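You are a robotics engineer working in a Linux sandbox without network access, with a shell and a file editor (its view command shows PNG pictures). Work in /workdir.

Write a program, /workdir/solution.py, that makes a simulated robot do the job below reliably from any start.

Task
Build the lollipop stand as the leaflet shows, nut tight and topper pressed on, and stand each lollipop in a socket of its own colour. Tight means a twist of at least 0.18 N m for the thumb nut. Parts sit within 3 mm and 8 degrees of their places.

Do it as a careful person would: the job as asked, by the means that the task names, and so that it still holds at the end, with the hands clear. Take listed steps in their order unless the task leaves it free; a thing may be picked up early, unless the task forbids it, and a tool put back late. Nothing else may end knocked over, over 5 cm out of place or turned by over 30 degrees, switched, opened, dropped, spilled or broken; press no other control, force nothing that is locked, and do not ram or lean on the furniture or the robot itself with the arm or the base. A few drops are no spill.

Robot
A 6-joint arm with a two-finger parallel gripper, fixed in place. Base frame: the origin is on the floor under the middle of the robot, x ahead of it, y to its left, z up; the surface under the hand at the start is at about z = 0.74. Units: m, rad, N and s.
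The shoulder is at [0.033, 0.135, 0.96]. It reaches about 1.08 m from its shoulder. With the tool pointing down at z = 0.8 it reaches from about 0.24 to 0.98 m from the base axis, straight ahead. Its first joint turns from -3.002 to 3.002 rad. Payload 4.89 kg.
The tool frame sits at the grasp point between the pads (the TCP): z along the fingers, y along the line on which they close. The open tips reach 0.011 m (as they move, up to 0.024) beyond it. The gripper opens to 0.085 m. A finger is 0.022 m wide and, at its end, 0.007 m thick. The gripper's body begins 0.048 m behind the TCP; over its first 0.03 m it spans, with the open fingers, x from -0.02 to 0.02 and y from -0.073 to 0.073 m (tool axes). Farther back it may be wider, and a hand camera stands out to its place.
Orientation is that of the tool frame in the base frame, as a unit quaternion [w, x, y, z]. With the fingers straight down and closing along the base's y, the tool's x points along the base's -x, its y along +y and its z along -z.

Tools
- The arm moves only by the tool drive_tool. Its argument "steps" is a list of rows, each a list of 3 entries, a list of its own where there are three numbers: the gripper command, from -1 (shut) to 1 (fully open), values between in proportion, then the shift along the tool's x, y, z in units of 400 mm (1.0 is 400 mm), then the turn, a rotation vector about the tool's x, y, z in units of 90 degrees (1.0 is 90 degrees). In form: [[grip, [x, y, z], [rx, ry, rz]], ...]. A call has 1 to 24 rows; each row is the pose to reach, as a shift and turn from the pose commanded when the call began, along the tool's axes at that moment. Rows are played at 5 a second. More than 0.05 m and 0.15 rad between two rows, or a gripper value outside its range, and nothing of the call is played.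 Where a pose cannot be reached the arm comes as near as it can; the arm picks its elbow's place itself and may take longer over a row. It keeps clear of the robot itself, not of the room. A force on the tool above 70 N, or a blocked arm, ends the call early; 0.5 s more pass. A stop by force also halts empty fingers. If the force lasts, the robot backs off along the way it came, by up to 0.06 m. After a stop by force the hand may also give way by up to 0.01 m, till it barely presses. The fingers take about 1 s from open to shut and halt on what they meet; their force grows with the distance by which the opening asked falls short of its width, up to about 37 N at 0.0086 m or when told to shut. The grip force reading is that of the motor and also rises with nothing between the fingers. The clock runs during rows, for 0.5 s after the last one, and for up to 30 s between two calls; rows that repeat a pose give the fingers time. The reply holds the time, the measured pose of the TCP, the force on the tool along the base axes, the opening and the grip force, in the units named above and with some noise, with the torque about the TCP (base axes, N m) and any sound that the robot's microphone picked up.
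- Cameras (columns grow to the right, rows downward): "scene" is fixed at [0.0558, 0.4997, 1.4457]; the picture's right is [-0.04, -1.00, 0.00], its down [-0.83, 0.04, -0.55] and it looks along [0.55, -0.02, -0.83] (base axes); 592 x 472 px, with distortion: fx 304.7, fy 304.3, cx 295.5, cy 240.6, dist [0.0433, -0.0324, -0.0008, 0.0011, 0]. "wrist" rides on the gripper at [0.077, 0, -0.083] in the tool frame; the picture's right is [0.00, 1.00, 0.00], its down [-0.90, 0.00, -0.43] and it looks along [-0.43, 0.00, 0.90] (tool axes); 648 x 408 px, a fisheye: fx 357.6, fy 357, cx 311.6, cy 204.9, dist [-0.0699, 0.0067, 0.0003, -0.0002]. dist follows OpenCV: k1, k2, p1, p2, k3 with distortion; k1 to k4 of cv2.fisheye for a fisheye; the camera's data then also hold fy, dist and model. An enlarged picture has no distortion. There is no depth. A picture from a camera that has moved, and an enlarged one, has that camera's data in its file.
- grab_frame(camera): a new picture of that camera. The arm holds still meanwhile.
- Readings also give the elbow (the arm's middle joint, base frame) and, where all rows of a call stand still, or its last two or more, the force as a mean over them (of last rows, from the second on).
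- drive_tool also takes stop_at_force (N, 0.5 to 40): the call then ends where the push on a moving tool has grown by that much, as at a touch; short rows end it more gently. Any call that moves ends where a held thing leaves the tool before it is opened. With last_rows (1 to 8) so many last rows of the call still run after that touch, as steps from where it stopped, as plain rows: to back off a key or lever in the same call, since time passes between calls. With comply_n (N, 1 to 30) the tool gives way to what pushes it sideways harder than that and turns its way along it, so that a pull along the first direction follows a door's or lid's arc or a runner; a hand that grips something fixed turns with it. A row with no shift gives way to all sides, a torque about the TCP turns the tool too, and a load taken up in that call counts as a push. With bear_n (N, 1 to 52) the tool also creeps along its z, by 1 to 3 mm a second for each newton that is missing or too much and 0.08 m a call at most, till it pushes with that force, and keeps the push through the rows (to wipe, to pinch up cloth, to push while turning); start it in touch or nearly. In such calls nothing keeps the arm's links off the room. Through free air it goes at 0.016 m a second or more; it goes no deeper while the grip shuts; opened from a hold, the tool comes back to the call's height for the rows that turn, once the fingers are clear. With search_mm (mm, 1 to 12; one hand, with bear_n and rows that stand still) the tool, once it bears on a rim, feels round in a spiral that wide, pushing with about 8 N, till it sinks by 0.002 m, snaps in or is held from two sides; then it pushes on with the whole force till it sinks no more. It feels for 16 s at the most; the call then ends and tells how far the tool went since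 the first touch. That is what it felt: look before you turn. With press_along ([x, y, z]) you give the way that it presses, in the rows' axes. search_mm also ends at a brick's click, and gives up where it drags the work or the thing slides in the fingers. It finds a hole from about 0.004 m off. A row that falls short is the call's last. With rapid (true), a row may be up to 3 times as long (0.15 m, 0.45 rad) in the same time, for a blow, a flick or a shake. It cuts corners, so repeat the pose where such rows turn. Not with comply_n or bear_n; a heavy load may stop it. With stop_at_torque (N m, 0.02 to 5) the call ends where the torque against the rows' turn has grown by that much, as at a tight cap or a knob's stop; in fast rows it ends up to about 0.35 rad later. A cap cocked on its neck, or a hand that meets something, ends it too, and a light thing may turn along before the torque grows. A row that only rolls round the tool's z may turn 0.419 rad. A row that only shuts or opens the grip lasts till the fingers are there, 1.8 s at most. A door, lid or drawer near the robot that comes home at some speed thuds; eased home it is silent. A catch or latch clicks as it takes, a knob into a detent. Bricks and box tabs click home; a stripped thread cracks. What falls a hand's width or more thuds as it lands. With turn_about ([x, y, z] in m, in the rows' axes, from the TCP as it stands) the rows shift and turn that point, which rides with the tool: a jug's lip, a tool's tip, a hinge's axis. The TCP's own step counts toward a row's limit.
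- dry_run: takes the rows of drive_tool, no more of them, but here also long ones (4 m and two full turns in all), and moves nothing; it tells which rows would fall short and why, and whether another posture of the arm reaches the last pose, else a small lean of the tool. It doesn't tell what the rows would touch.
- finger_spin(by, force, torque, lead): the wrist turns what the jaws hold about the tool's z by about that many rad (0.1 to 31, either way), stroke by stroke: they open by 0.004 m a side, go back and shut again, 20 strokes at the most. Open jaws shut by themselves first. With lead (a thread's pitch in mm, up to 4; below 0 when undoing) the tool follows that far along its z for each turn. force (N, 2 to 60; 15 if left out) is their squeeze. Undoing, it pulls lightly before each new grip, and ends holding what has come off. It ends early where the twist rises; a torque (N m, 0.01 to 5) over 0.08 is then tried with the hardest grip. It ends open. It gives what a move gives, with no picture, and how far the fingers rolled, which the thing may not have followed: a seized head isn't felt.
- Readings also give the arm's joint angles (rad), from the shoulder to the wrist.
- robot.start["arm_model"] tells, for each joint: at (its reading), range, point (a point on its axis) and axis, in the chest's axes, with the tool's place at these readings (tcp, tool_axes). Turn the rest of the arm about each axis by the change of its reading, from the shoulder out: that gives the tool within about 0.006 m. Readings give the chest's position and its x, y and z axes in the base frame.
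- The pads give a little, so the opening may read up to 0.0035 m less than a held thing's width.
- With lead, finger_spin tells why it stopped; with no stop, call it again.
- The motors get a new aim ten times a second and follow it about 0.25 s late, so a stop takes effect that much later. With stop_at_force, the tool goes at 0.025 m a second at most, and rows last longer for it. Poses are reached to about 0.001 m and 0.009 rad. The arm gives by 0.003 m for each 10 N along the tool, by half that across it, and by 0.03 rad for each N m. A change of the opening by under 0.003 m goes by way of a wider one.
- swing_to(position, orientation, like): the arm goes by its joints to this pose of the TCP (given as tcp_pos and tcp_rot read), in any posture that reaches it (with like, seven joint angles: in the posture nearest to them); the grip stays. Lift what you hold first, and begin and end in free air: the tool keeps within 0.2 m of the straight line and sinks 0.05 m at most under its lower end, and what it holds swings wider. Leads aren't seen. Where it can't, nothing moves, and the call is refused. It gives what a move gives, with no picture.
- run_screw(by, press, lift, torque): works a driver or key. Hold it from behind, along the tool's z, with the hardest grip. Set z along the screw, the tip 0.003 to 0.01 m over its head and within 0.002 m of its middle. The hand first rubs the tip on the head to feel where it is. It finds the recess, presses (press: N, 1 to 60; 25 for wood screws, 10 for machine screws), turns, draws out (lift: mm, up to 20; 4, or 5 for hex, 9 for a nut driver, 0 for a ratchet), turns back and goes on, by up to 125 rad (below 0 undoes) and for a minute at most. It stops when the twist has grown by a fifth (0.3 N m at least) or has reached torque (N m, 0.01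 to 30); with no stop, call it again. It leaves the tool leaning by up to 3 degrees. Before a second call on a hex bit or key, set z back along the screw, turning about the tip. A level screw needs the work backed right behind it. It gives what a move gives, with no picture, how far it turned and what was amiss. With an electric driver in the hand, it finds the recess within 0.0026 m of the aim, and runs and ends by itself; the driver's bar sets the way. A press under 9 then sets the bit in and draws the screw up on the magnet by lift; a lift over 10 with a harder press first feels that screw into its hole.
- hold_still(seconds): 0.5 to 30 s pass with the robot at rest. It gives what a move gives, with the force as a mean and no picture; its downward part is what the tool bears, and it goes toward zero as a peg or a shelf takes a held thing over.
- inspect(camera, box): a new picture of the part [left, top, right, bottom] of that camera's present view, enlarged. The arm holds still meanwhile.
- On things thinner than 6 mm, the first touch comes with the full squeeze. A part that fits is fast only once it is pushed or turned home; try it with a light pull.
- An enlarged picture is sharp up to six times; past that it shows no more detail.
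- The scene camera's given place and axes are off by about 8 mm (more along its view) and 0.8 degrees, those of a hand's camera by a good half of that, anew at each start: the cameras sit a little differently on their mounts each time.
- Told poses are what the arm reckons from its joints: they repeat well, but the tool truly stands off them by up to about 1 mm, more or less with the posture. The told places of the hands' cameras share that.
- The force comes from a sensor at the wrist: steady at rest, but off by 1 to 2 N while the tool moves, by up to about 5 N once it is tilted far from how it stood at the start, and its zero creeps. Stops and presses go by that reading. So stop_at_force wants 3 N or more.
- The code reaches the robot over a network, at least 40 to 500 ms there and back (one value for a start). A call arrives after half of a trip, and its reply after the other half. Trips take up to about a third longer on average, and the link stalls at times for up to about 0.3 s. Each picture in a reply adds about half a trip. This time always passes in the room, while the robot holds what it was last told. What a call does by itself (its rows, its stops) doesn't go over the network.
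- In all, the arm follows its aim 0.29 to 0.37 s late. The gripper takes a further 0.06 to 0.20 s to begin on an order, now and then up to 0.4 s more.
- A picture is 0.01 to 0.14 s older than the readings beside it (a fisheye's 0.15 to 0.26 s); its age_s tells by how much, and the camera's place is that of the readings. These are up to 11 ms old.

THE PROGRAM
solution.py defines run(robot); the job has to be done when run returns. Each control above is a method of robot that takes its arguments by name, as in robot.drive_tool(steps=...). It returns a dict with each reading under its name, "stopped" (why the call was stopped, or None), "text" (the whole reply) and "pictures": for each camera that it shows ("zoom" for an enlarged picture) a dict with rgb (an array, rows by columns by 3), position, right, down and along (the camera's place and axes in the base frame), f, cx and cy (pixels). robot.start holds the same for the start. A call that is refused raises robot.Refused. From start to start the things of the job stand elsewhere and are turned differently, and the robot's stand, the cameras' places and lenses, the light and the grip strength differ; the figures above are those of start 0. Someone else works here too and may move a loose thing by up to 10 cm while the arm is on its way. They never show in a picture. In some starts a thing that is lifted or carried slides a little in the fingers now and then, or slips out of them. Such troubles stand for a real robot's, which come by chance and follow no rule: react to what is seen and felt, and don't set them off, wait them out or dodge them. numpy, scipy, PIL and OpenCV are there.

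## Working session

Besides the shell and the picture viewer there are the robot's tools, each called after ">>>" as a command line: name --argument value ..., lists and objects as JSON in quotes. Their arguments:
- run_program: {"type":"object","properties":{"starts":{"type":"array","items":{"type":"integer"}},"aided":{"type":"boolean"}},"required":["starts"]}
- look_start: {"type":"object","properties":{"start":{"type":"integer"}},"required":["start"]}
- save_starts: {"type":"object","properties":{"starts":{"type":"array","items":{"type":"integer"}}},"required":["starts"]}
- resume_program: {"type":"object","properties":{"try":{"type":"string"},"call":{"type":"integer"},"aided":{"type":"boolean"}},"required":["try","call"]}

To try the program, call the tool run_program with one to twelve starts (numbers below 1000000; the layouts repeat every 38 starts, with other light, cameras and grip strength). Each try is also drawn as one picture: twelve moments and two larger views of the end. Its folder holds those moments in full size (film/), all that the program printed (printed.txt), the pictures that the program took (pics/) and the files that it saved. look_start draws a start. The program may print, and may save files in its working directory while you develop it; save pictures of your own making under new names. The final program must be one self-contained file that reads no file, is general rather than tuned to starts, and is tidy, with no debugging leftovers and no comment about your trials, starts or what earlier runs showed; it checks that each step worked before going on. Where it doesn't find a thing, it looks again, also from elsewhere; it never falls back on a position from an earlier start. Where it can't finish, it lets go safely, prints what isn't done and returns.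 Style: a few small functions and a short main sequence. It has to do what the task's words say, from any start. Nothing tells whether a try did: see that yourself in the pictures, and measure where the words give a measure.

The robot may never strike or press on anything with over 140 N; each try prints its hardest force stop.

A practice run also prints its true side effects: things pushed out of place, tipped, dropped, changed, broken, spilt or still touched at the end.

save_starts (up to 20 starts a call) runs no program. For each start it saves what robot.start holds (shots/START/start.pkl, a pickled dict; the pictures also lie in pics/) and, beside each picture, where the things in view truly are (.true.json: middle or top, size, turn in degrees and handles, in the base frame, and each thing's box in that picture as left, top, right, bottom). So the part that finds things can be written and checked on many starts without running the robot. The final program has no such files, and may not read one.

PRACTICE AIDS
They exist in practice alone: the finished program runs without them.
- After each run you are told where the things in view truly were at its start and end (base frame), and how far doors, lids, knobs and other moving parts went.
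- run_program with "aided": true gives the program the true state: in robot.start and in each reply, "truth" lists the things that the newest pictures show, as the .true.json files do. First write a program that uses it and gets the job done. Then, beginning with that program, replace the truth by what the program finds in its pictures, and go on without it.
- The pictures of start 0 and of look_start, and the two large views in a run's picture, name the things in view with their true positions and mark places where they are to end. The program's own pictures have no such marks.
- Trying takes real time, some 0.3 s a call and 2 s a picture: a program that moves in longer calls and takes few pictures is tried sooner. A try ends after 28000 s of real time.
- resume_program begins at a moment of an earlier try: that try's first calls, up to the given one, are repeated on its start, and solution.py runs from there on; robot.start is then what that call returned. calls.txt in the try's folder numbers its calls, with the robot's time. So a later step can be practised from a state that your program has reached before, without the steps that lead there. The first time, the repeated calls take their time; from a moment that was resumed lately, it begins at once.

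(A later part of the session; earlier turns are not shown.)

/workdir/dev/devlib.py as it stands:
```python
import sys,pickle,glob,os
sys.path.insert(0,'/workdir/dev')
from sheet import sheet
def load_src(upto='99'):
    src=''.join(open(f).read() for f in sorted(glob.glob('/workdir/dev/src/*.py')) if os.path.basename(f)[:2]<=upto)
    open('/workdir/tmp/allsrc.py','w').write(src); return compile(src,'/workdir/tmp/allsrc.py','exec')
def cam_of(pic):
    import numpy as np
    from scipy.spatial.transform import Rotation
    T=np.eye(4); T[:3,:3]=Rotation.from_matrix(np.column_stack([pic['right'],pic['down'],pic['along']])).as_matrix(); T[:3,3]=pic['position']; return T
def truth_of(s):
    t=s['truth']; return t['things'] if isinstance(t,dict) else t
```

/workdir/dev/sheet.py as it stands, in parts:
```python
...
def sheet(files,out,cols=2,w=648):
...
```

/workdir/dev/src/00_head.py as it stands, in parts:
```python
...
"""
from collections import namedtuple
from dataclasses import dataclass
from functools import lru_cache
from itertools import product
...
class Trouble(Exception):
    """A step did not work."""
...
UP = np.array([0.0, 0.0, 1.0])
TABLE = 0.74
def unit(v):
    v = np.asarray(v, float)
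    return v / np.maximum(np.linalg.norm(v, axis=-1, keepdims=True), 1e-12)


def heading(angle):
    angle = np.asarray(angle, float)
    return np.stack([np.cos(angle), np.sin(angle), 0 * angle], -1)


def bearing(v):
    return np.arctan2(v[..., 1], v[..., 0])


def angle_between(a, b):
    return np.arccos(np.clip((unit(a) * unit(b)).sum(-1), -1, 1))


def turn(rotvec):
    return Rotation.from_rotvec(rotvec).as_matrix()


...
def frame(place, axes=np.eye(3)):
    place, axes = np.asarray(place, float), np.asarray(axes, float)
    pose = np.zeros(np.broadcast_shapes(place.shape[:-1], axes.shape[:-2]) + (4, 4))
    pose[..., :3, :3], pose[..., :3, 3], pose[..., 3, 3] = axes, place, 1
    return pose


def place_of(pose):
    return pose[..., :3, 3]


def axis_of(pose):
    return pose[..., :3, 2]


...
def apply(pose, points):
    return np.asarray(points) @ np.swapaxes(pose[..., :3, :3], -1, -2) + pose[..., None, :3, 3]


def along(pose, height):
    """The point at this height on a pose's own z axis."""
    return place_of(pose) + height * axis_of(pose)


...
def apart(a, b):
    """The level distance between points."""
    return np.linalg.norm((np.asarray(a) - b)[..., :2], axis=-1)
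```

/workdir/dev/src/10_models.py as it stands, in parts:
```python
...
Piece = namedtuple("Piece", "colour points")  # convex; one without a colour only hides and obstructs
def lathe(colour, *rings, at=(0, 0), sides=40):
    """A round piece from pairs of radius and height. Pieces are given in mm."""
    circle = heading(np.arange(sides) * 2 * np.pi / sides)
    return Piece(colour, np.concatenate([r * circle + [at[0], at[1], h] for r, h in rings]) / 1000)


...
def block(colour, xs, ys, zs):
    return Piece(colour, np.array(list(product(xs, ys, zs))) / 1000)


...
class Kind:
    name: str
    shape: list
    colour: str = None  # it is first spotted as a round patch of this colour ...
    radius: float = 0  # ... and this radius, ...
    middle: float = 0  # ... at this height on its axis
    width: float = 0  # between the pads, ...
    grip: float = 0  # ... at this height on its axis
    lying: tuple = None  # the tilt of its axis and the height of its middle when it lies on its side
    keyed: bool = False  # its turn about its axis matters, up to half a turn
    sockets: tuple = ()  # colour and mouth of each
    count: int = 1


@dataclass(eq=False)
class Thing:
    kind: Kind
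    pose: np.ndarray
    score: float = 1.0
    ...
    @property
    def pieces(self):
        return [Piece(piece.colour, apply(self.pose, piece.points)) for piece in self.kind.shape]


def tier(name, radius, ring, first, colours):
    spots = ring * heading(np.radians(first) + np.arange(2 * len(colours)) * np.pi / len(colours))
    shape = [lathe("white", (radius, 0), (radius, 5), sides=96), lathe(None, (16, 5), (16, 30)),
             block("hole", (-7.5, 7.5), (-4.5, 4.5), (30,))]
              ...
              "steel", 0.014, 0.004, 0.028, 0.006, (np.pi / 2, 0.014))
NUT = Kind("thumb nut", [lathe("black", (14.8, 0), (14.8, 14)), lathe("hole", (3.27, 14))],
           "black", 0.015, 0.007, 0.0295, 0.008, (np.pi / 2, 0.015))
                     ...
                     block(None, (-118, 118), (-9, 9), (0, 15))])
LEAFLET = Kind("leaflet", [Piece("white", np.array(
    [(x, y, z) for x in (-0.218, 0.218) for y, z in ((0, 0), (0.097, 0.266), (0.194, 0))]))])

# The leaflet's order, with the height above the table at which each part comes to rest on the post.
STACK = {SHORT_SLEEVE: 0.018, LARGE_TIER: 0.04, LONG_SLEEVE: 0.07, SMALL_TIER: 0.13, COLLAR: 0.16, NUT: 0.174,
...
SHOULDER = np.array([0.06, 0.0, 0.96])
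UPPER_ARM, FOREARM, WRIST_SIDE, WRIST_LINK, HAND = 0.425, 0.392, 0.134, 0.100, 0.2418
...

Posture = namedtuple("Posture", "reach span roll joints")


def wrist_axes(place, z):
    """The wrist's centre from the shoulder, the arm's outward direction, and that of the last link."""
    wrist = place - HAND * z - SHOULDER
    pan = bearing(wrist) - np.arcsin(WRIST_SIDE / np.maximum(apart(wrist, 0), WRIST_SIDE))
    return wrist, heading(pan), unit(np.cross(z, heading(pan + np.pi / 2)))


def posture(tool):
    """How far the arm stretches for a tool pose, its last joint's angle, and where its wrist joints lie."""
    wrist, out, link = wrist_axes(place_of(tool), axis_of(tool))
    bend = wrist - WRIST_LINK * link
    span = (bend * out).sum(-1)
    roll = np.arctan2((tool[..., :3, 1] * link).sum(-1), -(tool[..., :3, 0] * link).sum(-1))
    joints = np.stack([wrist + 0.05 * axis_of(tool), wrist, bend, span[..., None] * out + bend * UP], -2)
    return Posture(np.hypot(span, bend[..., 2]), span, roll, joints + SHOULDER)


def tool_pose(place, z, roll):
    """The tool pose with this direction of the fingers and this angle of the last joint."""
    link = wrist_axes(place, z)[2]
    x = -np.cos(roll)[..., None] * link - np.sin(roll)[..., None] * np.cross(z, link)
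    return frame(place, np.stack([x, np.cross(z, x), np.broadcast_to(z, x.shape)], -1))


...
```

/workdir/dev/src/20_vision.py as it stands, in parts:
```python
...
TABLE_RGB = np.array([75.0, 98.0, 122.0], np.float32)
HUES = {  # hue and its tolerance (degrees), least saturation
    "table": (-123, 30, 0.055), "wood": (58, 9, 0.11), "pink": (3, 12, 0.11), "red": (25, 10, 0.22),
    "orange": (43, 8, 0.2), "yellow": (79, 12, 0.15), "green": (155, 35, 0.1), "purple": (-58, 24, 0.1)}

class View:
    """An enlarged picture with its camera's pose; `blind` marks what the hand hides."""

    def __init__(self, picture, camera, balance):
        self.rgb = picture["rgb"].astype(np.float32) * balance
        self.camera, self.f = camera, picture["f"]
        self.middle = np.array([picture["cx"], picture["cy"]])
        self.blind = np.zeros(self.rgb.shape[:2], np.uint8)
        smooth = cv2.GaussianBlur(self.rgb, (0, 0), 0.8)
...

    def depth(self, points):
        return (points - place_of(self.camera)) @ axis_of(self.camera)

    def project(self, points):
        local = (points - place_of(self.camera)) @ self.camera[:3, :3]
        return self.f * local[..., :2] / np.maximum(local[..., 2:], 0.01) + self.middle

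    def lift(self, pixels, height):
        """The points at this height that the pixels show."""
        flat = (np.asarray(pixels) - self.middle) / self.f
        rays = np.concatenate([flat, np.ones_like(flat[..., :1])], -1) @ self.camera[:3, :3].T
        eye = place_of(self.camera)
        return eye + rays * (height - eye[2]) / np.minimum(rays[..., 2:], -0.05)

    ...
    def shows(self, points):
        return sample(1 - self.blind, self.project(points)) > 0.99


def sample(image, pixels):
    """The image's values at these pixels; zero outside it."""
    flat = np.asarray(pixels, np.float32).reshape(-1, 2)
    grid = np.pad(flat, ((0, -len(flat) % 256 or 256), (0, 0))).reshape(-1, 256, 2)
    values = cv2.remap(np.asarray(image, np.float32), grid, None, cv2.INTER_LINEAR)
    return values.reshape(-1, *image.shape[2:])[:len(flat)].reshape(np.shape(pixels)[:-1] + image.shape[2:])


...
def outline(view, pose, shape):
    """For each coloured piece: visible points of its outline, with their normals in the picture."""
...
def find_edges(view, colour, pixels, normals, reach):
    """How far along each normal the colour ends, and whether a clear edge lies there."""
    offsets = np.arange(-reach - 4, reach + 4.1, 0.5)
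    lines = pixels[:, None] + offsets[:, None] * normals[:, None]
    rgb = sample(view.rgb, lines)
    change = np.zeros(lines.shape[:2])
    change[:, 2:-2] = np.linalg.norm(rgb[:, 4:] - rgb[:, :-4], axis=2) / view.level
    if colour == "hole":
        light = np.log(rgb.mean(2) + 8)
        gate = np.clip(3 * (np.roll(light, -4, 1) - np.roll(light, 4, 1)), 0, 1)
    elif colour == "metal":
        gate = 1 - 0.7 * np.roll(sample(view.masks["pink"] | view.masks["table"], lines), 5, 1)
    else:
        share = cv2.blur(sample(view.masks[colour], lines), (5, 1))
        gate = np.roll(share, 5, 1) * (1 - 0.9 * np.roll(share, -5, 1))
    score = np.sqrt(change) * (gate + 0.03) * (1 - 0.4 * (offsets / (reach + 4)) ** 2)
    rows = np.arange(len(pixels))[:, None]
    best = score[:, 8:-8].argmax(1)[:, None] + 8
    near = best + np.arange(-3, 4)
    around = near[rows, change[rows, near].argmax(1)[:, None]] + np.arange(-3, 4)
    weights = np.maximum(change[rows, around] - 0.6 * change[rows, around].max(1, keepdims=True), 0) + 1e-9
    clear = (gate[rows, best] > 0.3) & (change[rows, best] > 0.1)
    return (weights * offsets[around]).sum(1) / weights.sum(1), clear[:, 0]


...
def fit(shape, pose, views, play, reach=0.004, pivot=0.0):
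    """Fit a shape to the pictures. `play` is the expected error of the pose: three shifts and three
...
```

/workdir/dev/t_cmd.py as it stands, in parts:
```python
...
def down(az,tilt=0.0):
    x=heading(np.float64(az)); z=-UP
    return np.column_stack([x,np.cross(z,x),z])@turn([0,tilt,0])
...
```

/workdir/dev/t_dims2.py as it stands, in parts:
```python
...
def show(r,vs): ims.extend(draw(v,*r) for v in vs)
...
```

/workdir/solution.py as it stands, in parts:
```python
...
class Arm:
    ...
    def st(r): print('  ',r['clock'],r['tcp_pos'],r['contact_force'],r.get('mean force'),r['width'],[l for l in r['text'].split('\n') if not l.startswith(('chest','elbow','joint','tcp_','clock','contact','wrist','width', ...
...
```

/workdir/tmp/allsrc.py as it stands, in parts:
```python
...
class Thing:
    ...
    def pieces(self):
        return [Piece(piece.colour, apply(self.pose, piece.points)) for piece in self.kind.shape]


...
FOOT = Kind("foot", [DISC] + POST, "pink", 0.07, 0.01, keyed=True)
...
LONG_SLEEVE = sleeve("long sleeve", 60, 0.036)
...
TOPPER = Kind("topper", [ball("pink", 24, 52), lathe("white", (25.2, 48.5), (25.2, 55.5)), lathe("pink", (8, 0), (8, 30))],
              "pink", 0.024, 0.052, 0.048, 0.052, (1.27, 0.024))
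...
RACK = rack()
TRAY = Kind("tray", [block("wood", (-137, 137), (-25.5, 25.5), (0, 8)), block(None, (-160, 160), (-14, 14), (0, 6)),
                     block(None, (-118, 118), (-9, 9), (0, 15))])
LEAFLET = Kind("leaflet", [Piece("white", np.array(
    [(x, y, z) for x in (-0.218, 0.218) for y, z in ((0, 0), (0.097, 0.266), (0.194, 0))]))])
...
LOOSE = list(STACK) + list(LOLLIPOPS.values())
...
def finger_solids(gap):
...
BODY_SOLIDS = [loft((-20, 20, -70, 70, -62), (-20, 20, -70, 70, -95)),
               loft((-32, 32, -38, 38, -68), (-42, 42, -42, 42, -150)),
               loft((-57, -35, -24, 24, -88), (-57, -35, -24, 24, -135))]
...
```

View /workdir/tmp/a.png

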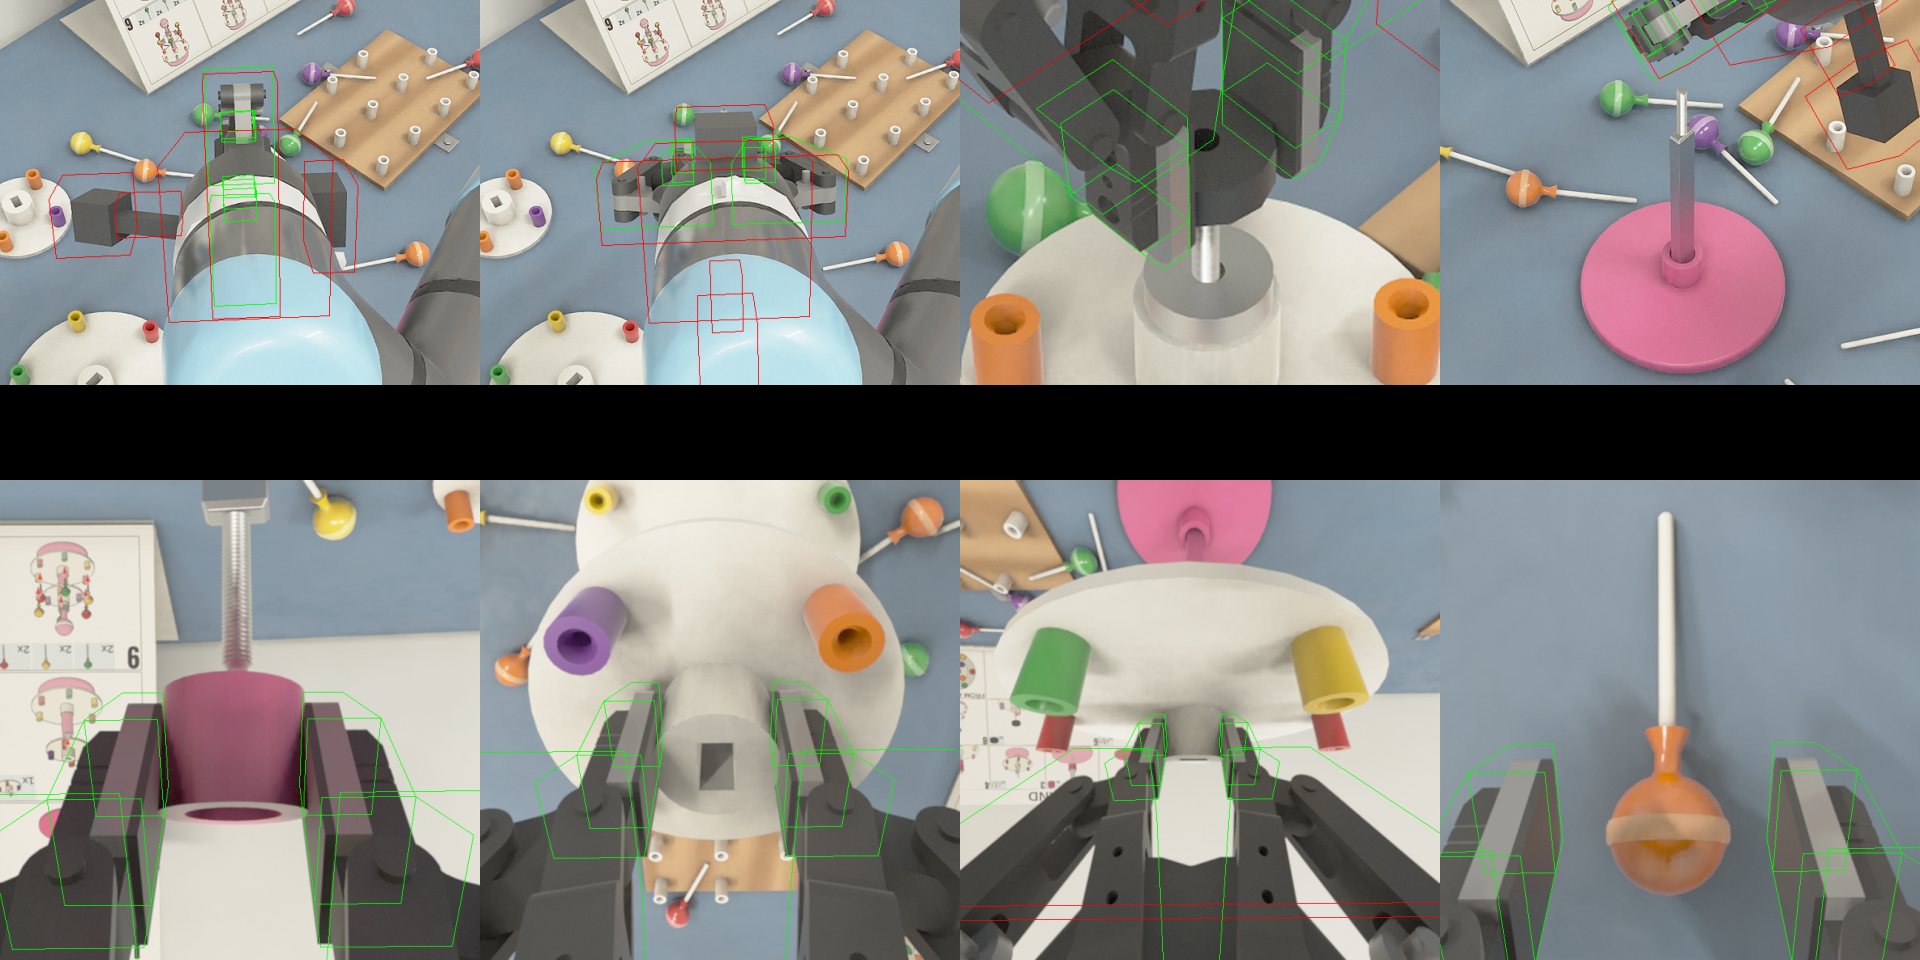

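```bash
cd /workdir/dev; cat t_cmd.py | head -30; python3 - <<'E'
import re
p='src/20_vision.py'; s=open(p).read()
old=s[s.index('class View:'):s.index('    def depth(self')]
new='''def white_balance(picture):
    """Gains that give the table's blue its usual colour."""
    rgb = cv2.blur(picture["rgb"].astype(np.float32), (3, 3)).reshape(-1, 3)
    blueness = (rgb[:, 2] - rgb[:, 0]) / (rgb.sum(1) + 1)
    return TABLE_RGB / np.median(rgb[(blueness > min(0.06, np.percentile(blueness, 90))) & (rgb.sum(1) > 100)], 0)


class View:
    """An enlarged picture with its camera's pose; `blind` marks what is hidden."""

    def __init__(self, picture, camera, balance):
        self.rgb = picture["rgb"].astype(np.float32) * balance
        self.camera, self.f = camera, picture["f"]
        self.middle = np.array([picture["cx"], picture["cy"]])
        self.blind = np.zeros(self.rgb.shape[:2], np.uint8)
        smooth = cv2.GaussianBlur(self.rgb, (0, 0), 0.8)
        light = smooth.mean(2)
        r, g, b = np.moveaxis(smooth / (3 * light[..., None] + 6), 2, 0)
        saturation, hue = cv2.cartToPolar(r - g, (r + g) / 2 - b, angleInDegrees=True)
        masks = {name: (abs((hue - mean + 180) % 360 - 180) < spread) & (saturation > least)
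                 for name, (mean, spread, least) in HUES.items()}
        table = masks["table"]
        self.level = np.median(light[table]) if table.mean() > 0.03 else 0.5 * np.percentile(light, 90)
        grey = (saturation < 0.1) & ~table
        masks["white"] = grey & (light > 0.9 * self.level)
        masks["steel"] = grey & (light > 0.55 * self.level)
        masks["black"] = grey & (light < 0.62 * self.level)
        self.masks = {name: mask.astype(np.float32) for name, mask in masks.items()}

    def behind(self, solids):
        """The same view with what these convex solids cover left out."""
        view = copy(self)
        view.blind = self.blind.copy()
        for points in solids:
            pixels = self.project(points.reshape(-1, 3)).clip(-9000, 9000)
            cv2.fillConvexPoly(view.blind, cv2.convexHull(pixels.round().astype(np.int32)), 1)
        return view

'''
s=s.replace(old,new).replace('view.masks["pink"] | view.masks["table"]','view.masks["pink"] + view.masks["table"]')
open(p,'w').write(s)
p='src/00_head.py'; s=open(p).read(); s=s.replace('from collections import namedtuple\n','from collections import namedtuple\nfrom copy import copy\n'); open(p,'w').write(s)
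E
cat > src/30_detect.py <<'E'

# ---------------------------------------------------------------- finding things in pictures

RESTING = (0.006, 0.006, 0.001, 0.01, 0.01, 0.15)
LEANING = (0.006, 0.006, 0.005, 0.25, 0.25, 0.15)
LYING = (0.003, 0.006, 0.006, 0.15, 0.06, 1e-6)


def ground_grid(views, height, step):
    """Points at this height, all over what the views show."""
    rims = []
    for view in views:
        corners = view.lift(np.array(list(product(*[(0, size) for size in view.blind.shape[::-1]]))), height)
        rims.append(np.clip(corners, place_of(view.camera) - 0.6, place_of(view.camera) + 0.6))
    low, high = np.min(rims, (0, 1)), np.max(rims, (0, 1))
    x, y = np.meshgrid(np.arange(low[0], high[0] + step, step), np.arange(low[1], high[1] + step, step))
    return np.stack([x, y, np.full_like(x, height)], -1)


def colour_at(view, colour, points):
    return sample(view.masks[colour] * (1 - view.blind), view.project(points))


def round_patches(view, kind, height):
    """The most likely middles of round patches of a kind's colour and size."""
    grid = ground_grid([view], height, kind.radius / 5)
    rings = np.hypot(*np.mgrid[-8:9, -8:9])
    inner, outer = rings < 4.6, (rings > 5.9) & (rings < 8.1)
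    kernel = inner / inner.sum() - 0.8 * outer / outer.sum()
    score = cv2.GaussianBlur(cv2.filter2D(colour_at(view, kind.colour, grid), -1, kernel), (3, 3), 0.6)
    peaks = (score > 0.3) & (score == cv2.dilate(score, np.ones((9, 9))))
    return grid[peaks][np.argsort(-score[peaks])[:kind.count + 4]]


def colour_match(view, poses, shape):
    """For each pose: the share of points inside the pieces that show the piece's colour."""
    shares = []
    weights = (0.06 + 0.88 * (np.arange(16) * 0.618 % 1))[:, None]
    for piece in shape:
        if piece.colour in view.masks:
            picked = np.linspace(0, len(piece.points) - 1, 16).astype(int)
            inside = weights * piece.points[picked] + (1 - weights) * piece.points[::-1][picked]
            inside = 0.9 * inside + 0.1 * piece.points.mean(0)
            shares.append(colour_at(view, piece.colour, apply(poses, inside)).mean(-1))
    return np.mean(shares, 0)


def resting_poses(kind, spot, tilt):
    """Poses of a part whose middle is at or near this spot; a lying part's x points down."""
    yaws = np.radians(np.arange(0, 360, 4) if tilt else np.arange(0, 180, 5) if kind.keyed else [0])
    axes = turn(yaws[:, None] * UP) @ turn([0, tilt, 0])
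    steps = np.arange(-3, 4) * (0.006 if kind is LONG_SLEEVE else 0)
    offsets = np.unique(list(product(steps, steps, [0])), axis=0)
    offsets = offsets[np.argsort(apart(offsets, 0))]
    return (frame(spot + offsets[:, None], axes) @ frame(-kind.middle * UP)).reshape(-1, 4, 4)


def tilt_of(pose):
    return angle_between(axis_of(pose), UP)


def refit(thing, views, reach):
    """The thing as these views show it, starting from where it was thought to be."""
    kind, tilt = thing.kind, tilt_of(thing.pose)
    if tilt > 1:
        plays = [LYING]
    elif kind.keyed:
        plays = [RESTING]
    else:
        plays = [LEANING] if tilt > 0.1 or kind is TOPPER else [RESTING, LEANING]
    best = Thing(kind, thing.pose, -1)
    for play in plays:
        if best.score < 0.85:
            pose, score = fit(kind.shape, thing.pose, views, play, reach, kind.middle)
            if score > best.score + 0.1:
                best = Thing(kind, pose, score)
    return best


def sightings(view, kind, level=TABLE):
    """Each place where the view seems to show this kind of part, resting at this level."""
    rests = [] if kind.count > 1 else [(0, kind.middle)]
    for tilt, height in rests + ([kind.lying] if kind.lying else []):
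        for spot in round_patches(view, kind, level + height):
            poses = resting_poses(kind, spot, tilt)
            match = colour_match(view, poses, kind.shape)
            if match.max() > 0.5 and view.shows(spot):
                thing = refit(Thing(kind, poses[match.argmax()]), [view], 0.005 + kind.radius / 10)
                if thing.score > 0.5:
                    yield thing


def overlap(a, b):
    """Whether two things would fill the same space."""
    return np.linalg.norm(a.middle - b.middle) < max(a.kind.radius, b.kind.radius) + 0.006


def likeliest(things):
    """The best of these sightings: one to a place, and no more of a kind than there are."""
    kept = []
    for thing in sorted(things, key=lambda thing: -thing.score):
        if not any(overlap(thing, other) for other in kept) \
                and sum(other.kind is thing.kind for other in kept) < thing.kind.count:
            kept.append(thing)
    return kept


def find_rectangle(views, colour, length, width, height):
    """The pose of the rectangle at this height that is best filled with a colour and ringed by the table."""
    step = min(width / 8, 0.008)
    grid = ground_grid(views, height, step)
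    inside, table = (np.max([colour_at(view, name, grid) for view in views], 0) for name in (colour, "table"))
    half = int(np.hypot(length, width) / 2 / step) + 5
    cells = step * np.stack(np.meshgrid(*2 * [np.arange(-half, half + 1)], [0]), -1)[:, :, 0]
    found = []
    for yaw in np.radians(np.arange(0, 180, 3)):
        beyond = (abs(cells @ turn(yaw * UP))[..., :2] - [length / 2, width / 2]).max(-1)
        inner, outer = beyond < 0, (beyond > 0) & (beyond < 3 * step)
        score = cv2.filter2D(inside, -1, inner / inner.sum()) + cv2.filter2D(table, -1, outer / outer.sum())
        found.append((score.max(), yaw, grid.reshape(-1, 3)[score.argmax()]))
    score, yaw, spot = max(found, key=lambda entry: entry[0])
    if score < 1.1:
        raise Trouble(f"no {colour} board is in sight")
    return frame(spot * [1, 1, 0] + TABLE * UP, turn(yaw * UP))


def best_fit(kind, poses, views, reach):
    fits = [fit(kind.shape, pose, views, (0.01, 0.01, 0.001, 0.003, 0.003, 0.1), reach) for pose in poses]
    return Thing(kind, *max(fits, key=lambda entry: entry[1]))


def find_fixtures(views):
    """The rack, the tray and the leaflet."""
    half_turn = frame(np.zeros(3), turn(np.pi * UP))
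    pose = find_rectangle(views, "wood", 0.218, 0.159, TABLE + 0.008)
    rack = best_fit(RACK, [pose, pose @ half_turn], views, 0.008)
    views = [view.behind([rack.pieces[0].points]) for view in views]
    tray = best_fit(TRAY, [find_rectangle(views, "wood", 0.274, 0.051, TABLE + 0.008)], views, 0.008)
    pose = find_rectangle(views, "white", 0.436, 0.06, TABLE)
    pose = pose if place_of(pose) @ pose[:3, 1] > 0 else pose @ half_turn
    return rack, tray, best_fit(LEAFLET, [pose @ frame([0, -0.03, 0])], views, 0.03)
E
cat > t_det.py <<'E'
from devlib import *
import time
exec(load_src('30'))
np.set_printoptions(precision=2,suppress=True,linewidth=200)
cal=pickle.load(open('../tmp/cal006.pkl','rb'))
def mk(s,fix,bal,gap=0):
    v=View(s['pic'],cam_of(s['pic'])@fix,bal); T=frame(s['p'],s['R'])
    return v.behind([apply(T,so.reshape(-1,3)) for so in finger_solids(gap)+BODY_SOLIDS])
def draw(v,things):
    im=np.clip(v.rgb*1.2,0,255).astype('u1')[:,:,::-1].copy()
    for t in things:
        for _,_,p,_ in outline(v,t.pose,t.kind.shape):
            for q in p: cv2.circle(im,tuple(q.round().astype(int)),1,(0,255,0) if t.score>.7 else (0,0,255),-1)
    return im
if __name__=='__main__':
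  ims=[]
  for n in map(int,sys.argv[1:]):
    fix,P,bal=cal[n]; S=pickle.load(open(f'../runs/006_start{n}/shots.pkl','rb'))
    Sv=[s for s in S if s['tag']=='survey']; views=[mk(s,fix,bal) for s in Sv]
    t=time.time(); fx=find_fixtures(views); t1=time.time()-t
    foot=Thing(FOOT,P)
    hid=[v.behind([p.points for p in fx[2].pieces+foot.pieces[:1]]) for v in views]
    t=time.time(); allc=[th for v in hid for k in LOOSE for th in sightings(v,k)]; th=likeliest(allc); t2=time.time()-t
    truth={tuple(x['centre']):x for s in S if s['truth'] for x in truth_of(s)}.values()
    out=[]
    for x in th:
        pts=np.concatenate([p.points for p in x.kind.shape]); c=along(x.pose,pts[:,2].max()/2)
        m=[y for y in truth if y['name'].split()[-1]==x.kind.name.split()[-1]]
        e=min([np.linalg.norm(c-y['centre']) for y in m] or [9])
        if x.score<.8 or .003<e<9 or .1<tilt_of(x.pose)<1: out.append(f"{x.kind.name} s{x.score:.2f} e{e*1e3:.0f} t{np.degrees(tilt_of(x.pose)):.0f}")
    miss=[k.name for k in LOOSE if sum(x.kind is k for x in th)<k.count]
    rej=[f'{x.kind.name} {x.score:.2f}' for x in allc if x.score>.6 and not any(y.kind is x.kind and overlap(x,y) for y in th)]
    print(n,f'{t1:.1f}s {t2:.1f}s',[round(f.score,2) for f in fx],'leaf-rack',np.degrees(bearing(fx[2].pose[:3,0])-bearing(fx[0].pose[:3,0])).round(),out,'MISS',miss,'rej',rej)
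    ims+=[draw(v,list(fx)+th) for v in views]
  sheet(ims[:6],'../tmp/a.png',3,648)
E
python3 t_det.py 0 1 2 3 9 15 19 29 31 33
```

```text
from t_cal import *
np.set_printoptions(precision=2,suppress=True,linewidth=200)
def down(az,tilt=0.0):
    x=heading(np.float64(az)); z=-UP
    return np.column_stack([x,np.cross(z,x),z])@turn([0,tilt,0])
def cmds(n):
    st=pickle.load(open(f'/workdir/runs/006_start{n}/start.pkl','rb'))
    c=np.array([x for x in truth_of(st) if x['name']=='stand foot'][0]['centre']); az=np.arctan2(c[1],c[0]-0.06); C=[]
    for d in (-0.42,0.12,0.12,0.66,0.66):
        p=np.array([.06,0,0])+0.72*heading(az+d); p[2]=1.19; C.append(frame(p,down(az+d+np.pi,0.15)))
    for roll,tilt,off,z in [(-2.4,0,0.077,1.0),(-1.2,0,0.0,0.98),(0,0,0.077,0.98),(0,-0.45,-0.04,0.98),(1.2,0.3,0.1,1.0),(2.4,0,0.03,1.08),(2.4,0,0.077,0.98),(2.4,0,0.077,0.98)]:
        C.append(frame(np.r_[c[:2],z]-off*heading(az+np.pi+roll),down(az+np.pi+roll,tilt)))
    return C
M0=twist(np.array([76.9,0,-83.3,-348.9,-348.9,1543.0])/1e3)
if __name__=='__main__':
  for n in (0,2):
    S=pickle.load(open(f'/workdir/runs/006_start{n}/shots.pkl','rb'))
    for s,C in zip(S,cmds(n)):
        T=cam_of(s['pic'])@np.linalg.inv(M0)
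        print(n,s['tag'],'cam-cmd',(place_of(T)-place_of(C))*1e3,rotvec_of(T[:3,:3]@C[:3,:3].T)*1e3,'read-cmd',(s['p']-place_of(C))*1e3,rotvec_of(s['R']@C[:3,:3].T)*1e3)
0 0.9s 1.7s [np.float64(0.84), np.float64(0.65), np.float64(0.01)] leaf-rack -4.0 ['red lollipop s0.90 e4 t82', 'short sleeve s0.88 e21 t0', 'purple lollipop s0.85 e4 t82', 'green lollipop s0.85 e4 t82'] MISS ['small tier', 'red lollipop'] rej ['short sleeve 0.71', 'collar 0.79', 'topper 0.61', 'short sleeve 0.67']
1 0.9s 1.7s [np.float64(0.85), np.float64(0.75), np.float64(0.8)] leaf-rack -2.0 ['orange lollipop s1.00 e6 t82', 'green lollipop s0.98 e8 t82'] MISS ['small tier'] rej ['short sleeve 0.80', 'long sleeve 0.70']
2 0.7s 1.6s [np.float64(0.55), np.float64(0.86), np.float64(0.75)] leaf-rack -3.0 ['yellow lollipop s1.00 e4 t82', 'orange lollipop s1.00 e3 t82', 'yellow lollipop s0.98 e6 t82', 'orange lollipop s0.95 e3 t82', 'green lollipop s0.95 e6 t82', 'small tier s0.92 e3 t0', 'green lollipop s0.90 e13 t83', 'purple lollipop s0.88 e4 t82', 'large tier s0.87 e4 t0', 'red lollipop s0.87 e7 t82', 'red lollipop s0.86 e8 t82', 'purple lollipop s0.84 e3 t82'] MISS ['long sleeve'] rej []
3 0.8s 1.5s [np.float64(0.86), np.float64(0.75), np.float64(0.01)] leaf-rack 0.0 ['red lollipop s0.93 e11 t82', 'purple lollipop s0.88 e4 t82', 'thumb nut s0.75 e9000 t0', 'long sleeve s0.52 e8 t90'] MISS ['small tier', 'purple lollipop'] rej ['long sleeve 0.70']
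9 0.9s 1.4s [np.float64(0.78), np.float64(0.74), np.float64(0.61)] leaf-rack -3.0 ['green lollipop s0.96 e4 t82', 'green lollipop s0.94 e4 t82', 'small tier s0.88 e3 t0', 'red lollipop s0.86 e6 t82', 'red lollipop s0.86 e3 t82', 'short sleeve s0.76 e4 t0'] MISS ['large tier', 'orange lollipop'] rej ['collar 0.61', 'short sleeve 0.97', 'long sleeve 0.63']
15 0.8s 1.6s [np.float64(0.79), np.float64(0.64), np.float64(0.61)] leaf-rack 90.0 ['red lollipop s0.94 e9 t82', 'green lollipop s0.90 e8 t82', 'purple lollipop s0.79 e1 t82'] MISS ['large tier', 'thumb nut', 'orange lollipop'] rej ['collar 0.66', 'short sleeve 0.76', 'collar 0.77']
19 0.8s 1.6s [np.float64(0.8), np.float64(0.6), np.float64(0.6)] leaf-rack 90.0 ['orange lollipop s0.89 e12 t82', 'green lollipop s0.85 e6 t82', 'red lollipop s0.84 e10 t82', 'collar s0.76 e2 t0'] MISS [] rej ['short sleeve 0.70', 'short sleeve 0.75', 'long sleeve 0.63']
29 0.8s 1.5s [np.float64(0.83), np.float64(0.73), np.float64(0.02)] leaf-rack 1.0 ['green lollipop s0.91 e6 t82', 'purple lollipop s0.85 e4 t82', 'short sleeve s0.80 e32 t7', 'collar s0.74 e6 t0'] MISS ['topper', 'yellow lollipop'] rej ['long sleeve 0.62', 'collar 0.81', 'short sleeve 0.67']
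31 0.8s 1.4s [np.float64(0.83), np.float64(0.73), np.float64(0.92)] leaf-rack -6.0 ['yellow lollipop s0.95 e8 t82', 'short sleeve s0.88 e7 t90', 'thumb nut s0.71 e9000 t0'] MISS ['large tier', 'red lollipop'] rej ['short sleeve 0.71', 'short sleeve 0.80']
33 0.7s 1.6s [np.float64(0.88), np.float64(0.76), np.float64(0.0)] leaf-rack 0.0 ['yellow lollipop s1.00 e3 t82', 'green lollipop s0.95 e7 t82', 'green lollipop s0.95 e6 t82', 'thumb nut s0.79 e2 t0', 'collar s0.77 e1 t0'] MISS [] rej ['short sleeve 0.79']
```

View /workdir/tmp/a.png

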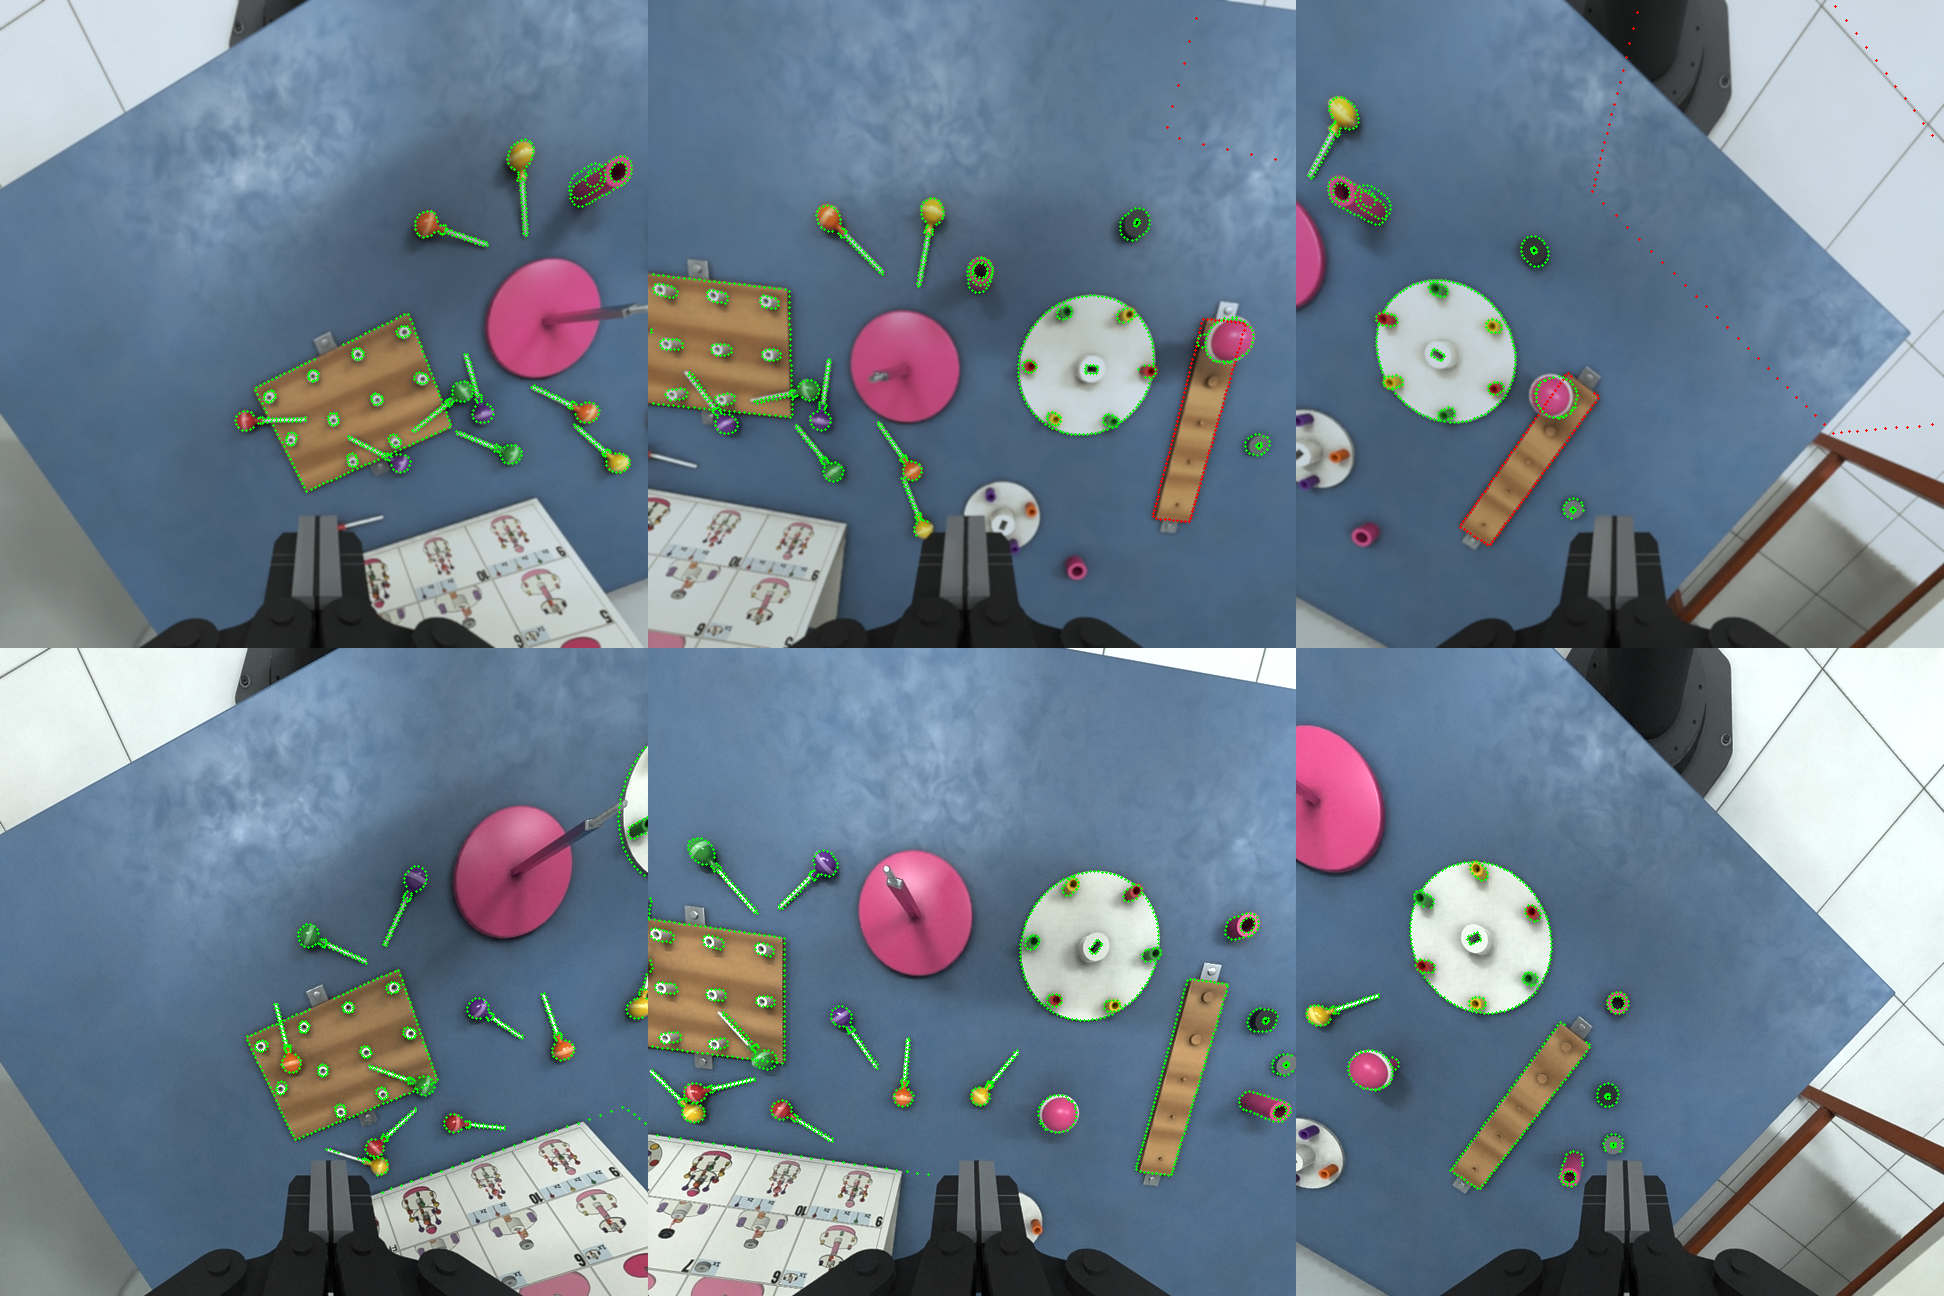

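```bash
cd /workdir/dev; python3 - <<'E'
p='src/10_models.py'; s=open(p).read()
old=s[s.index('LEAFLET = Kind'):s.index("# The leaflet's order")]
s=s.replace(old,'''LEAFLET = Kind("leaflet", [Piece("white", np.array([
    (x, 0.097 + side * 0.097 * (1 - rise), 0.266 * rise) for x in (-0.218, 0.218) for side in (-1, 1)
    for rise in (step / 6, (step + 1) / 6)])) for step in range(6)])
WALL = Kind("wall", [block(None, (-2000, 2000), (190, 2000), (0, 1500))])

''')
s=s.replace('[lathe("black", (14.8, 0), (14.8, 14)), lathe','[lathe("black", (15, 0), (15, 14), sides=12), lathe')
old=s[s.index('def wrist_axes'):s.index('def tool_pose')]
s=s.replace(old,'''def wrist_axes(place, z):
    """The wrist's centre from the shoulder, the arm's outward direction, and that of the last link."""
    wrist = place - HAND * z - SHOULDER
    pan = bearing(wrist) - np.arcsin(WRIST_SIDE / np.maximum(apart(wrist, 0), WRIST_SIDE))
    return wrist, heading(pan), unit(np.cross(z, heading(pan + np.pi / 2)))


def posture(tool):
    """How far the arm stretches for a tool pose, its last joint's angle, and points along its links."""
    wrist, out, link = wrist_axes(place_of(tool), axis_of(tool))
    bend, side = wrist - WRIST_LINK * link, np.cross(UP, out)
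    end = bend - WRIST_SIDE * side
    reach = np.linalg.norm(end, axis=-1, keepdims=True)
    share = np.clip((reach ** 2 + UPPER_ARM ** 2 - FOREARM ** 2) / (2 * reach * UPPER_ARM), -1, 1)
    elbow = UPPER_ARM * (share * unit(end) + np.sqrt(1 - share ** 2) * np.cross(unit(end), side))
    links = [wrist + 0.05 * axis_of(tool), wrist, bend, *np.linspace(end, elbow, 6), elbow + WRIST_SIDE * side]
    roll = np.arctan2((tool[..., :3, 1] * link).sum(-1), -(tool[..., :3, 0] * link).sum(-1))
    return Posture(reach[..., 0], (end * out).sum(-1), roll, np.stack(links, -2) + SHOULDER)


''').replace('"reach span roll joints"','"reach span roll links"')
s=s.replace('''    count: int = 1

''','''    count: int = 1

    @property
    def length(self):
        return max(piece.points[:, 2].max() for piece in self.shape)

''')
s=s.replace('''    def pieces(self):
        return [Piece(piece.colour, apply(self.pose, piece.points)) for piece in self.kind.shape]
''','''    def pieces(self):
        return [Piece(piece.colour, apply(self.pose, piece.points)) for piece in self.kind.shape]


def solids_of(things):
    return [piece.points for thing in things for piece in thing.pieces]
''')
open(p,'w').write(s)

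p='src/30_detect.py'; s=open(p).read()
old=s[s.index('def overlap'):]
s=s.replace(old,'''def overlap(a, b):
    """Whether two things would fill the same space."""
    cores = [thing.middle + np.linspace(-1, 1, 5)[:, None] * axis_of(thing.pose)
             * max(0, thing.kind.length - thing.kind.middle - thing.kind.radius) for thing in (a, b)]
    return np.linalg.norm(cores[0][:, None] - cores[1], axis=2).min() < max(a.kind.radius, b.kind.radius) + 0.006


def likeliest(things, counts):
    """The best of these sightings: one to a place, and no more of a kind than its count."""
    kept = []
    for thing in sorted(things, key=lambda thing: -thing.score):
        if not any(overlap(thing, other) for other in kept) \\
                and sum(other.kind is thing.kind for other in kept) < counts[thing.kind]:
            kept.append(thing)
    return kept


def find_rectangle(views, colour, size, yaws, grid):
    """The pose of the rectangle on this grid that is best filled with a colour and ringed by the table."""
    step = grid[0, 1, 0] - grid[0, 0, 0]
    inside, table = (np.max([colour_at(view, name, grid) for view in views], 0) for name in (colour, "table"))
    half = int(np.hypot(*size) / 2 / step) + 5
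    cells = step * np.stack(np.meshgrid(*2 * [np.arange(-half, half + 1)], [0]), -1)[:, :, 0]
    found = []
    for yaw in yaws:
        beyond = (abs(cells @ turn(yaw * UP))[..., :2] - np.divide(size, 2)).max(-1)
        inner, outer = beyond < 0, (beyond > 0) & (beyond < 3 * step)
        score = cv2.filter2D(inside, -1, inner / inner.sum()) + cv2.filter2D(table, -1, outer / outer.sum())
        found.append((score.max(), yaw, grid.reshape(-1, 3)[score.argmax()]))
    score, yaw, spot = max(found, key=lambda entry: entry[0])
    if score < 1:
        raise Trouble("the rack, the tray or the leaflet is not in sight")
    return frame(spot * [1, 1, 0] + TABLE * UP, turn(yaw * UP))


def spun(pose, angles):
    """The pose turned about its own axis by each of these angles."""
    return pose @ frame(np.zeros(3), turn(np.multiply.outer(angles, UP)))


def best_fit(kind, poses, views, reach):
    fits = [fit(kind.shape, pose, views, (0.01, 0.01, 0.0003, 0.001, 0.001, 0.2), reach) for pose in poses]
    return Thing(kind, *max(fits, key=lambda entry: entry[1]))


def find_fixtures(views):
    """The rack, the tray, the leaflet that stands behind the rack, and the wall behind that."""
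    grid, yaws = ground_grid(views, TABLE + 0.008, 0.006), np.radians(np.arange(0, 180, 3))
    rack = best_fit(RACK, spun(find_rectangle(views, "wood", (0.218, 0.159), yaws, grid), [0, np.pi]), views, 0.008)
    views = [view.behind(solids_of([rack])) for view in views]
    tray = best_fit(TRAY, [find_rectangle(views, "wood", (0.274, 0.051), yaws, grid)], views, 0.008)
    front = rack.pose if place_of(rack.pose) @ rack.pose[:3, 1] > 0 else spun(rack.pose, np.pi)
    x, y = np.meshgrid(np.arange(-0.6, 0.6, 0.006), np.arange(-0.6, 0.6, 0.006))
    grid = np.stack([x, y, 0 * x], -1) + apply(front, [0, 0.2, 0])
    grid[abs((grid - place_of(front)) @ front[:3, 1] - 0.2) > 0.18] = SHOULDER + UP
    yaws = bearing(front[:3, 0]) + np.radians(np.arange(-20, 21, 2))
    edge = find_rectangle(views, "white", (0.436, 0.04), yaws, grid) @ frame([0, -0.02, 0])
    leaflet = best_fit(LEAFLET, [edge], views, 0.03)
    return [rack, tray, leaflet, Thing(WALL, frame(place_of(leaflet.pose), front[:3, :3]))]


def find_foot(view):
    return max(sightings(view, FOOT), key=lambda thing: thing.score, default=None)


def fingertips(views):
    """The pixel of the middle of the closed fingertips' edge, from views that all show them."""
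    table = np.mean([view.masks["table"] for view in views], 0)
    ...
''')
open(p,'w').write(s)
E
cat > t_tip2.py <<'E'
from t_det import *
ims=[]
for n in (0,1,2,3,9,15,19,29,31,33):
    fix,P,bal=cal[n]; S=pickle.load(open(f'../runs/006_start{n}/shots.pkl','rb')); st=pickle.load(open(f'../runs/006_start{n}/start.pkl','rb'))
    vs=[mk(s,fix,bal) for s in S if s['tag']=='survey']
    t=np.mean([v.masks['table'] for v in vs],0)[490:560,285:355]; g=np.median([v.rgb for v in vs],0)[490:560,285:355]
    ims+=[cv2.resize(np.dstack([t*255]*3).astype('u1'),None,fx=3,fy=3,interpolation=0),cv2.resize(np.clip(g*1.3,0,255).astype('u1')[:,:,::-1],None,fx=3,fy=3,interpolation=0)]
    p=st['pictures']['wrist']; f=[x for x in truth_of(st) if x['name']=='stand foot'][0]
    print(n,(white_balance(p)/bal).round(2),np.round(st['tcp_pos'],2),f['centre'],(np.linalg.inv(frame(st['tcp_pos'],Rotation.from_quat(np.roll(st['tcp_rot'],-1)).as_matrix()))@cam_of(p))[:3,3]*1e3,p['f'],p['cx'],p['cy'])
sheet(ims,'../tmp/a.png',8,210)
E
python3 t_tip2.py
```

```text
0 [1.14 1.12 1.11] [0.39 0.2  1.09] [0.552, 0.481, 0.837] [ 76.83  -0.6  -83.15] 357.6 311.6 204.9
1 [1.05 1.03 1.03] [-0.04  0.48  1.02] [0.453, 0.401, 0.837] [ 76.9  -0.6 -83.4] 357.6 311.6 204.9
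2 [1.12 1.12 1.12] [0.51 0.35 0.99] [0.449, 0.306, 0.837] [ 77.07   0.25 -83.25] 357.6 311.6 204.9
3 [1.04 1.02 1.02] [0.4  0.48 1.01] [0.564, 0.511, 0.837] [ 77.1    0.35 -83.1 ] 357.6 311.6 204.9
9 [1.16 1.13 1.11] [0.07 0.54 1.07] [0.482, 0.554, 0.837] [ 76.7   -0.03 -83.4 ] 357.6 311.6 204.9
15 [1.13 1.09 1.07] [ 0.55 -0.08  1.04] [0.68, -0.4, 0.837] [ 77.43  -0.2  -83.16] 357.6 311.6 204.9
19 [1.25 1.21 1.18] [0.51 0.16 1.06] [0.739, -0.104, 0.837] [ 76.7   0.2 -83.2] 357.6 311.6 204.9
29 [1.06 1.05 1.04] [0.54 0.14 0.99] [0.548, 0.5, 0.837] [ 77.1   -0.17 -83.1 ] 357.6 311.6 204.9
31 [0.96 0.93 0.92] [ 0.56 -0.02  1.06] [0.612, -0.249, 0.837] [ 76.3   0.2 -83.3] 357.6 311.6 204.9
33 [1.07 1.04 1.03] [0.13 0.54 1.01] [0.587, 0.445, 0.837] [ 77.2   -0.55 -83.3 ] 357.6 311.6 204.9
```

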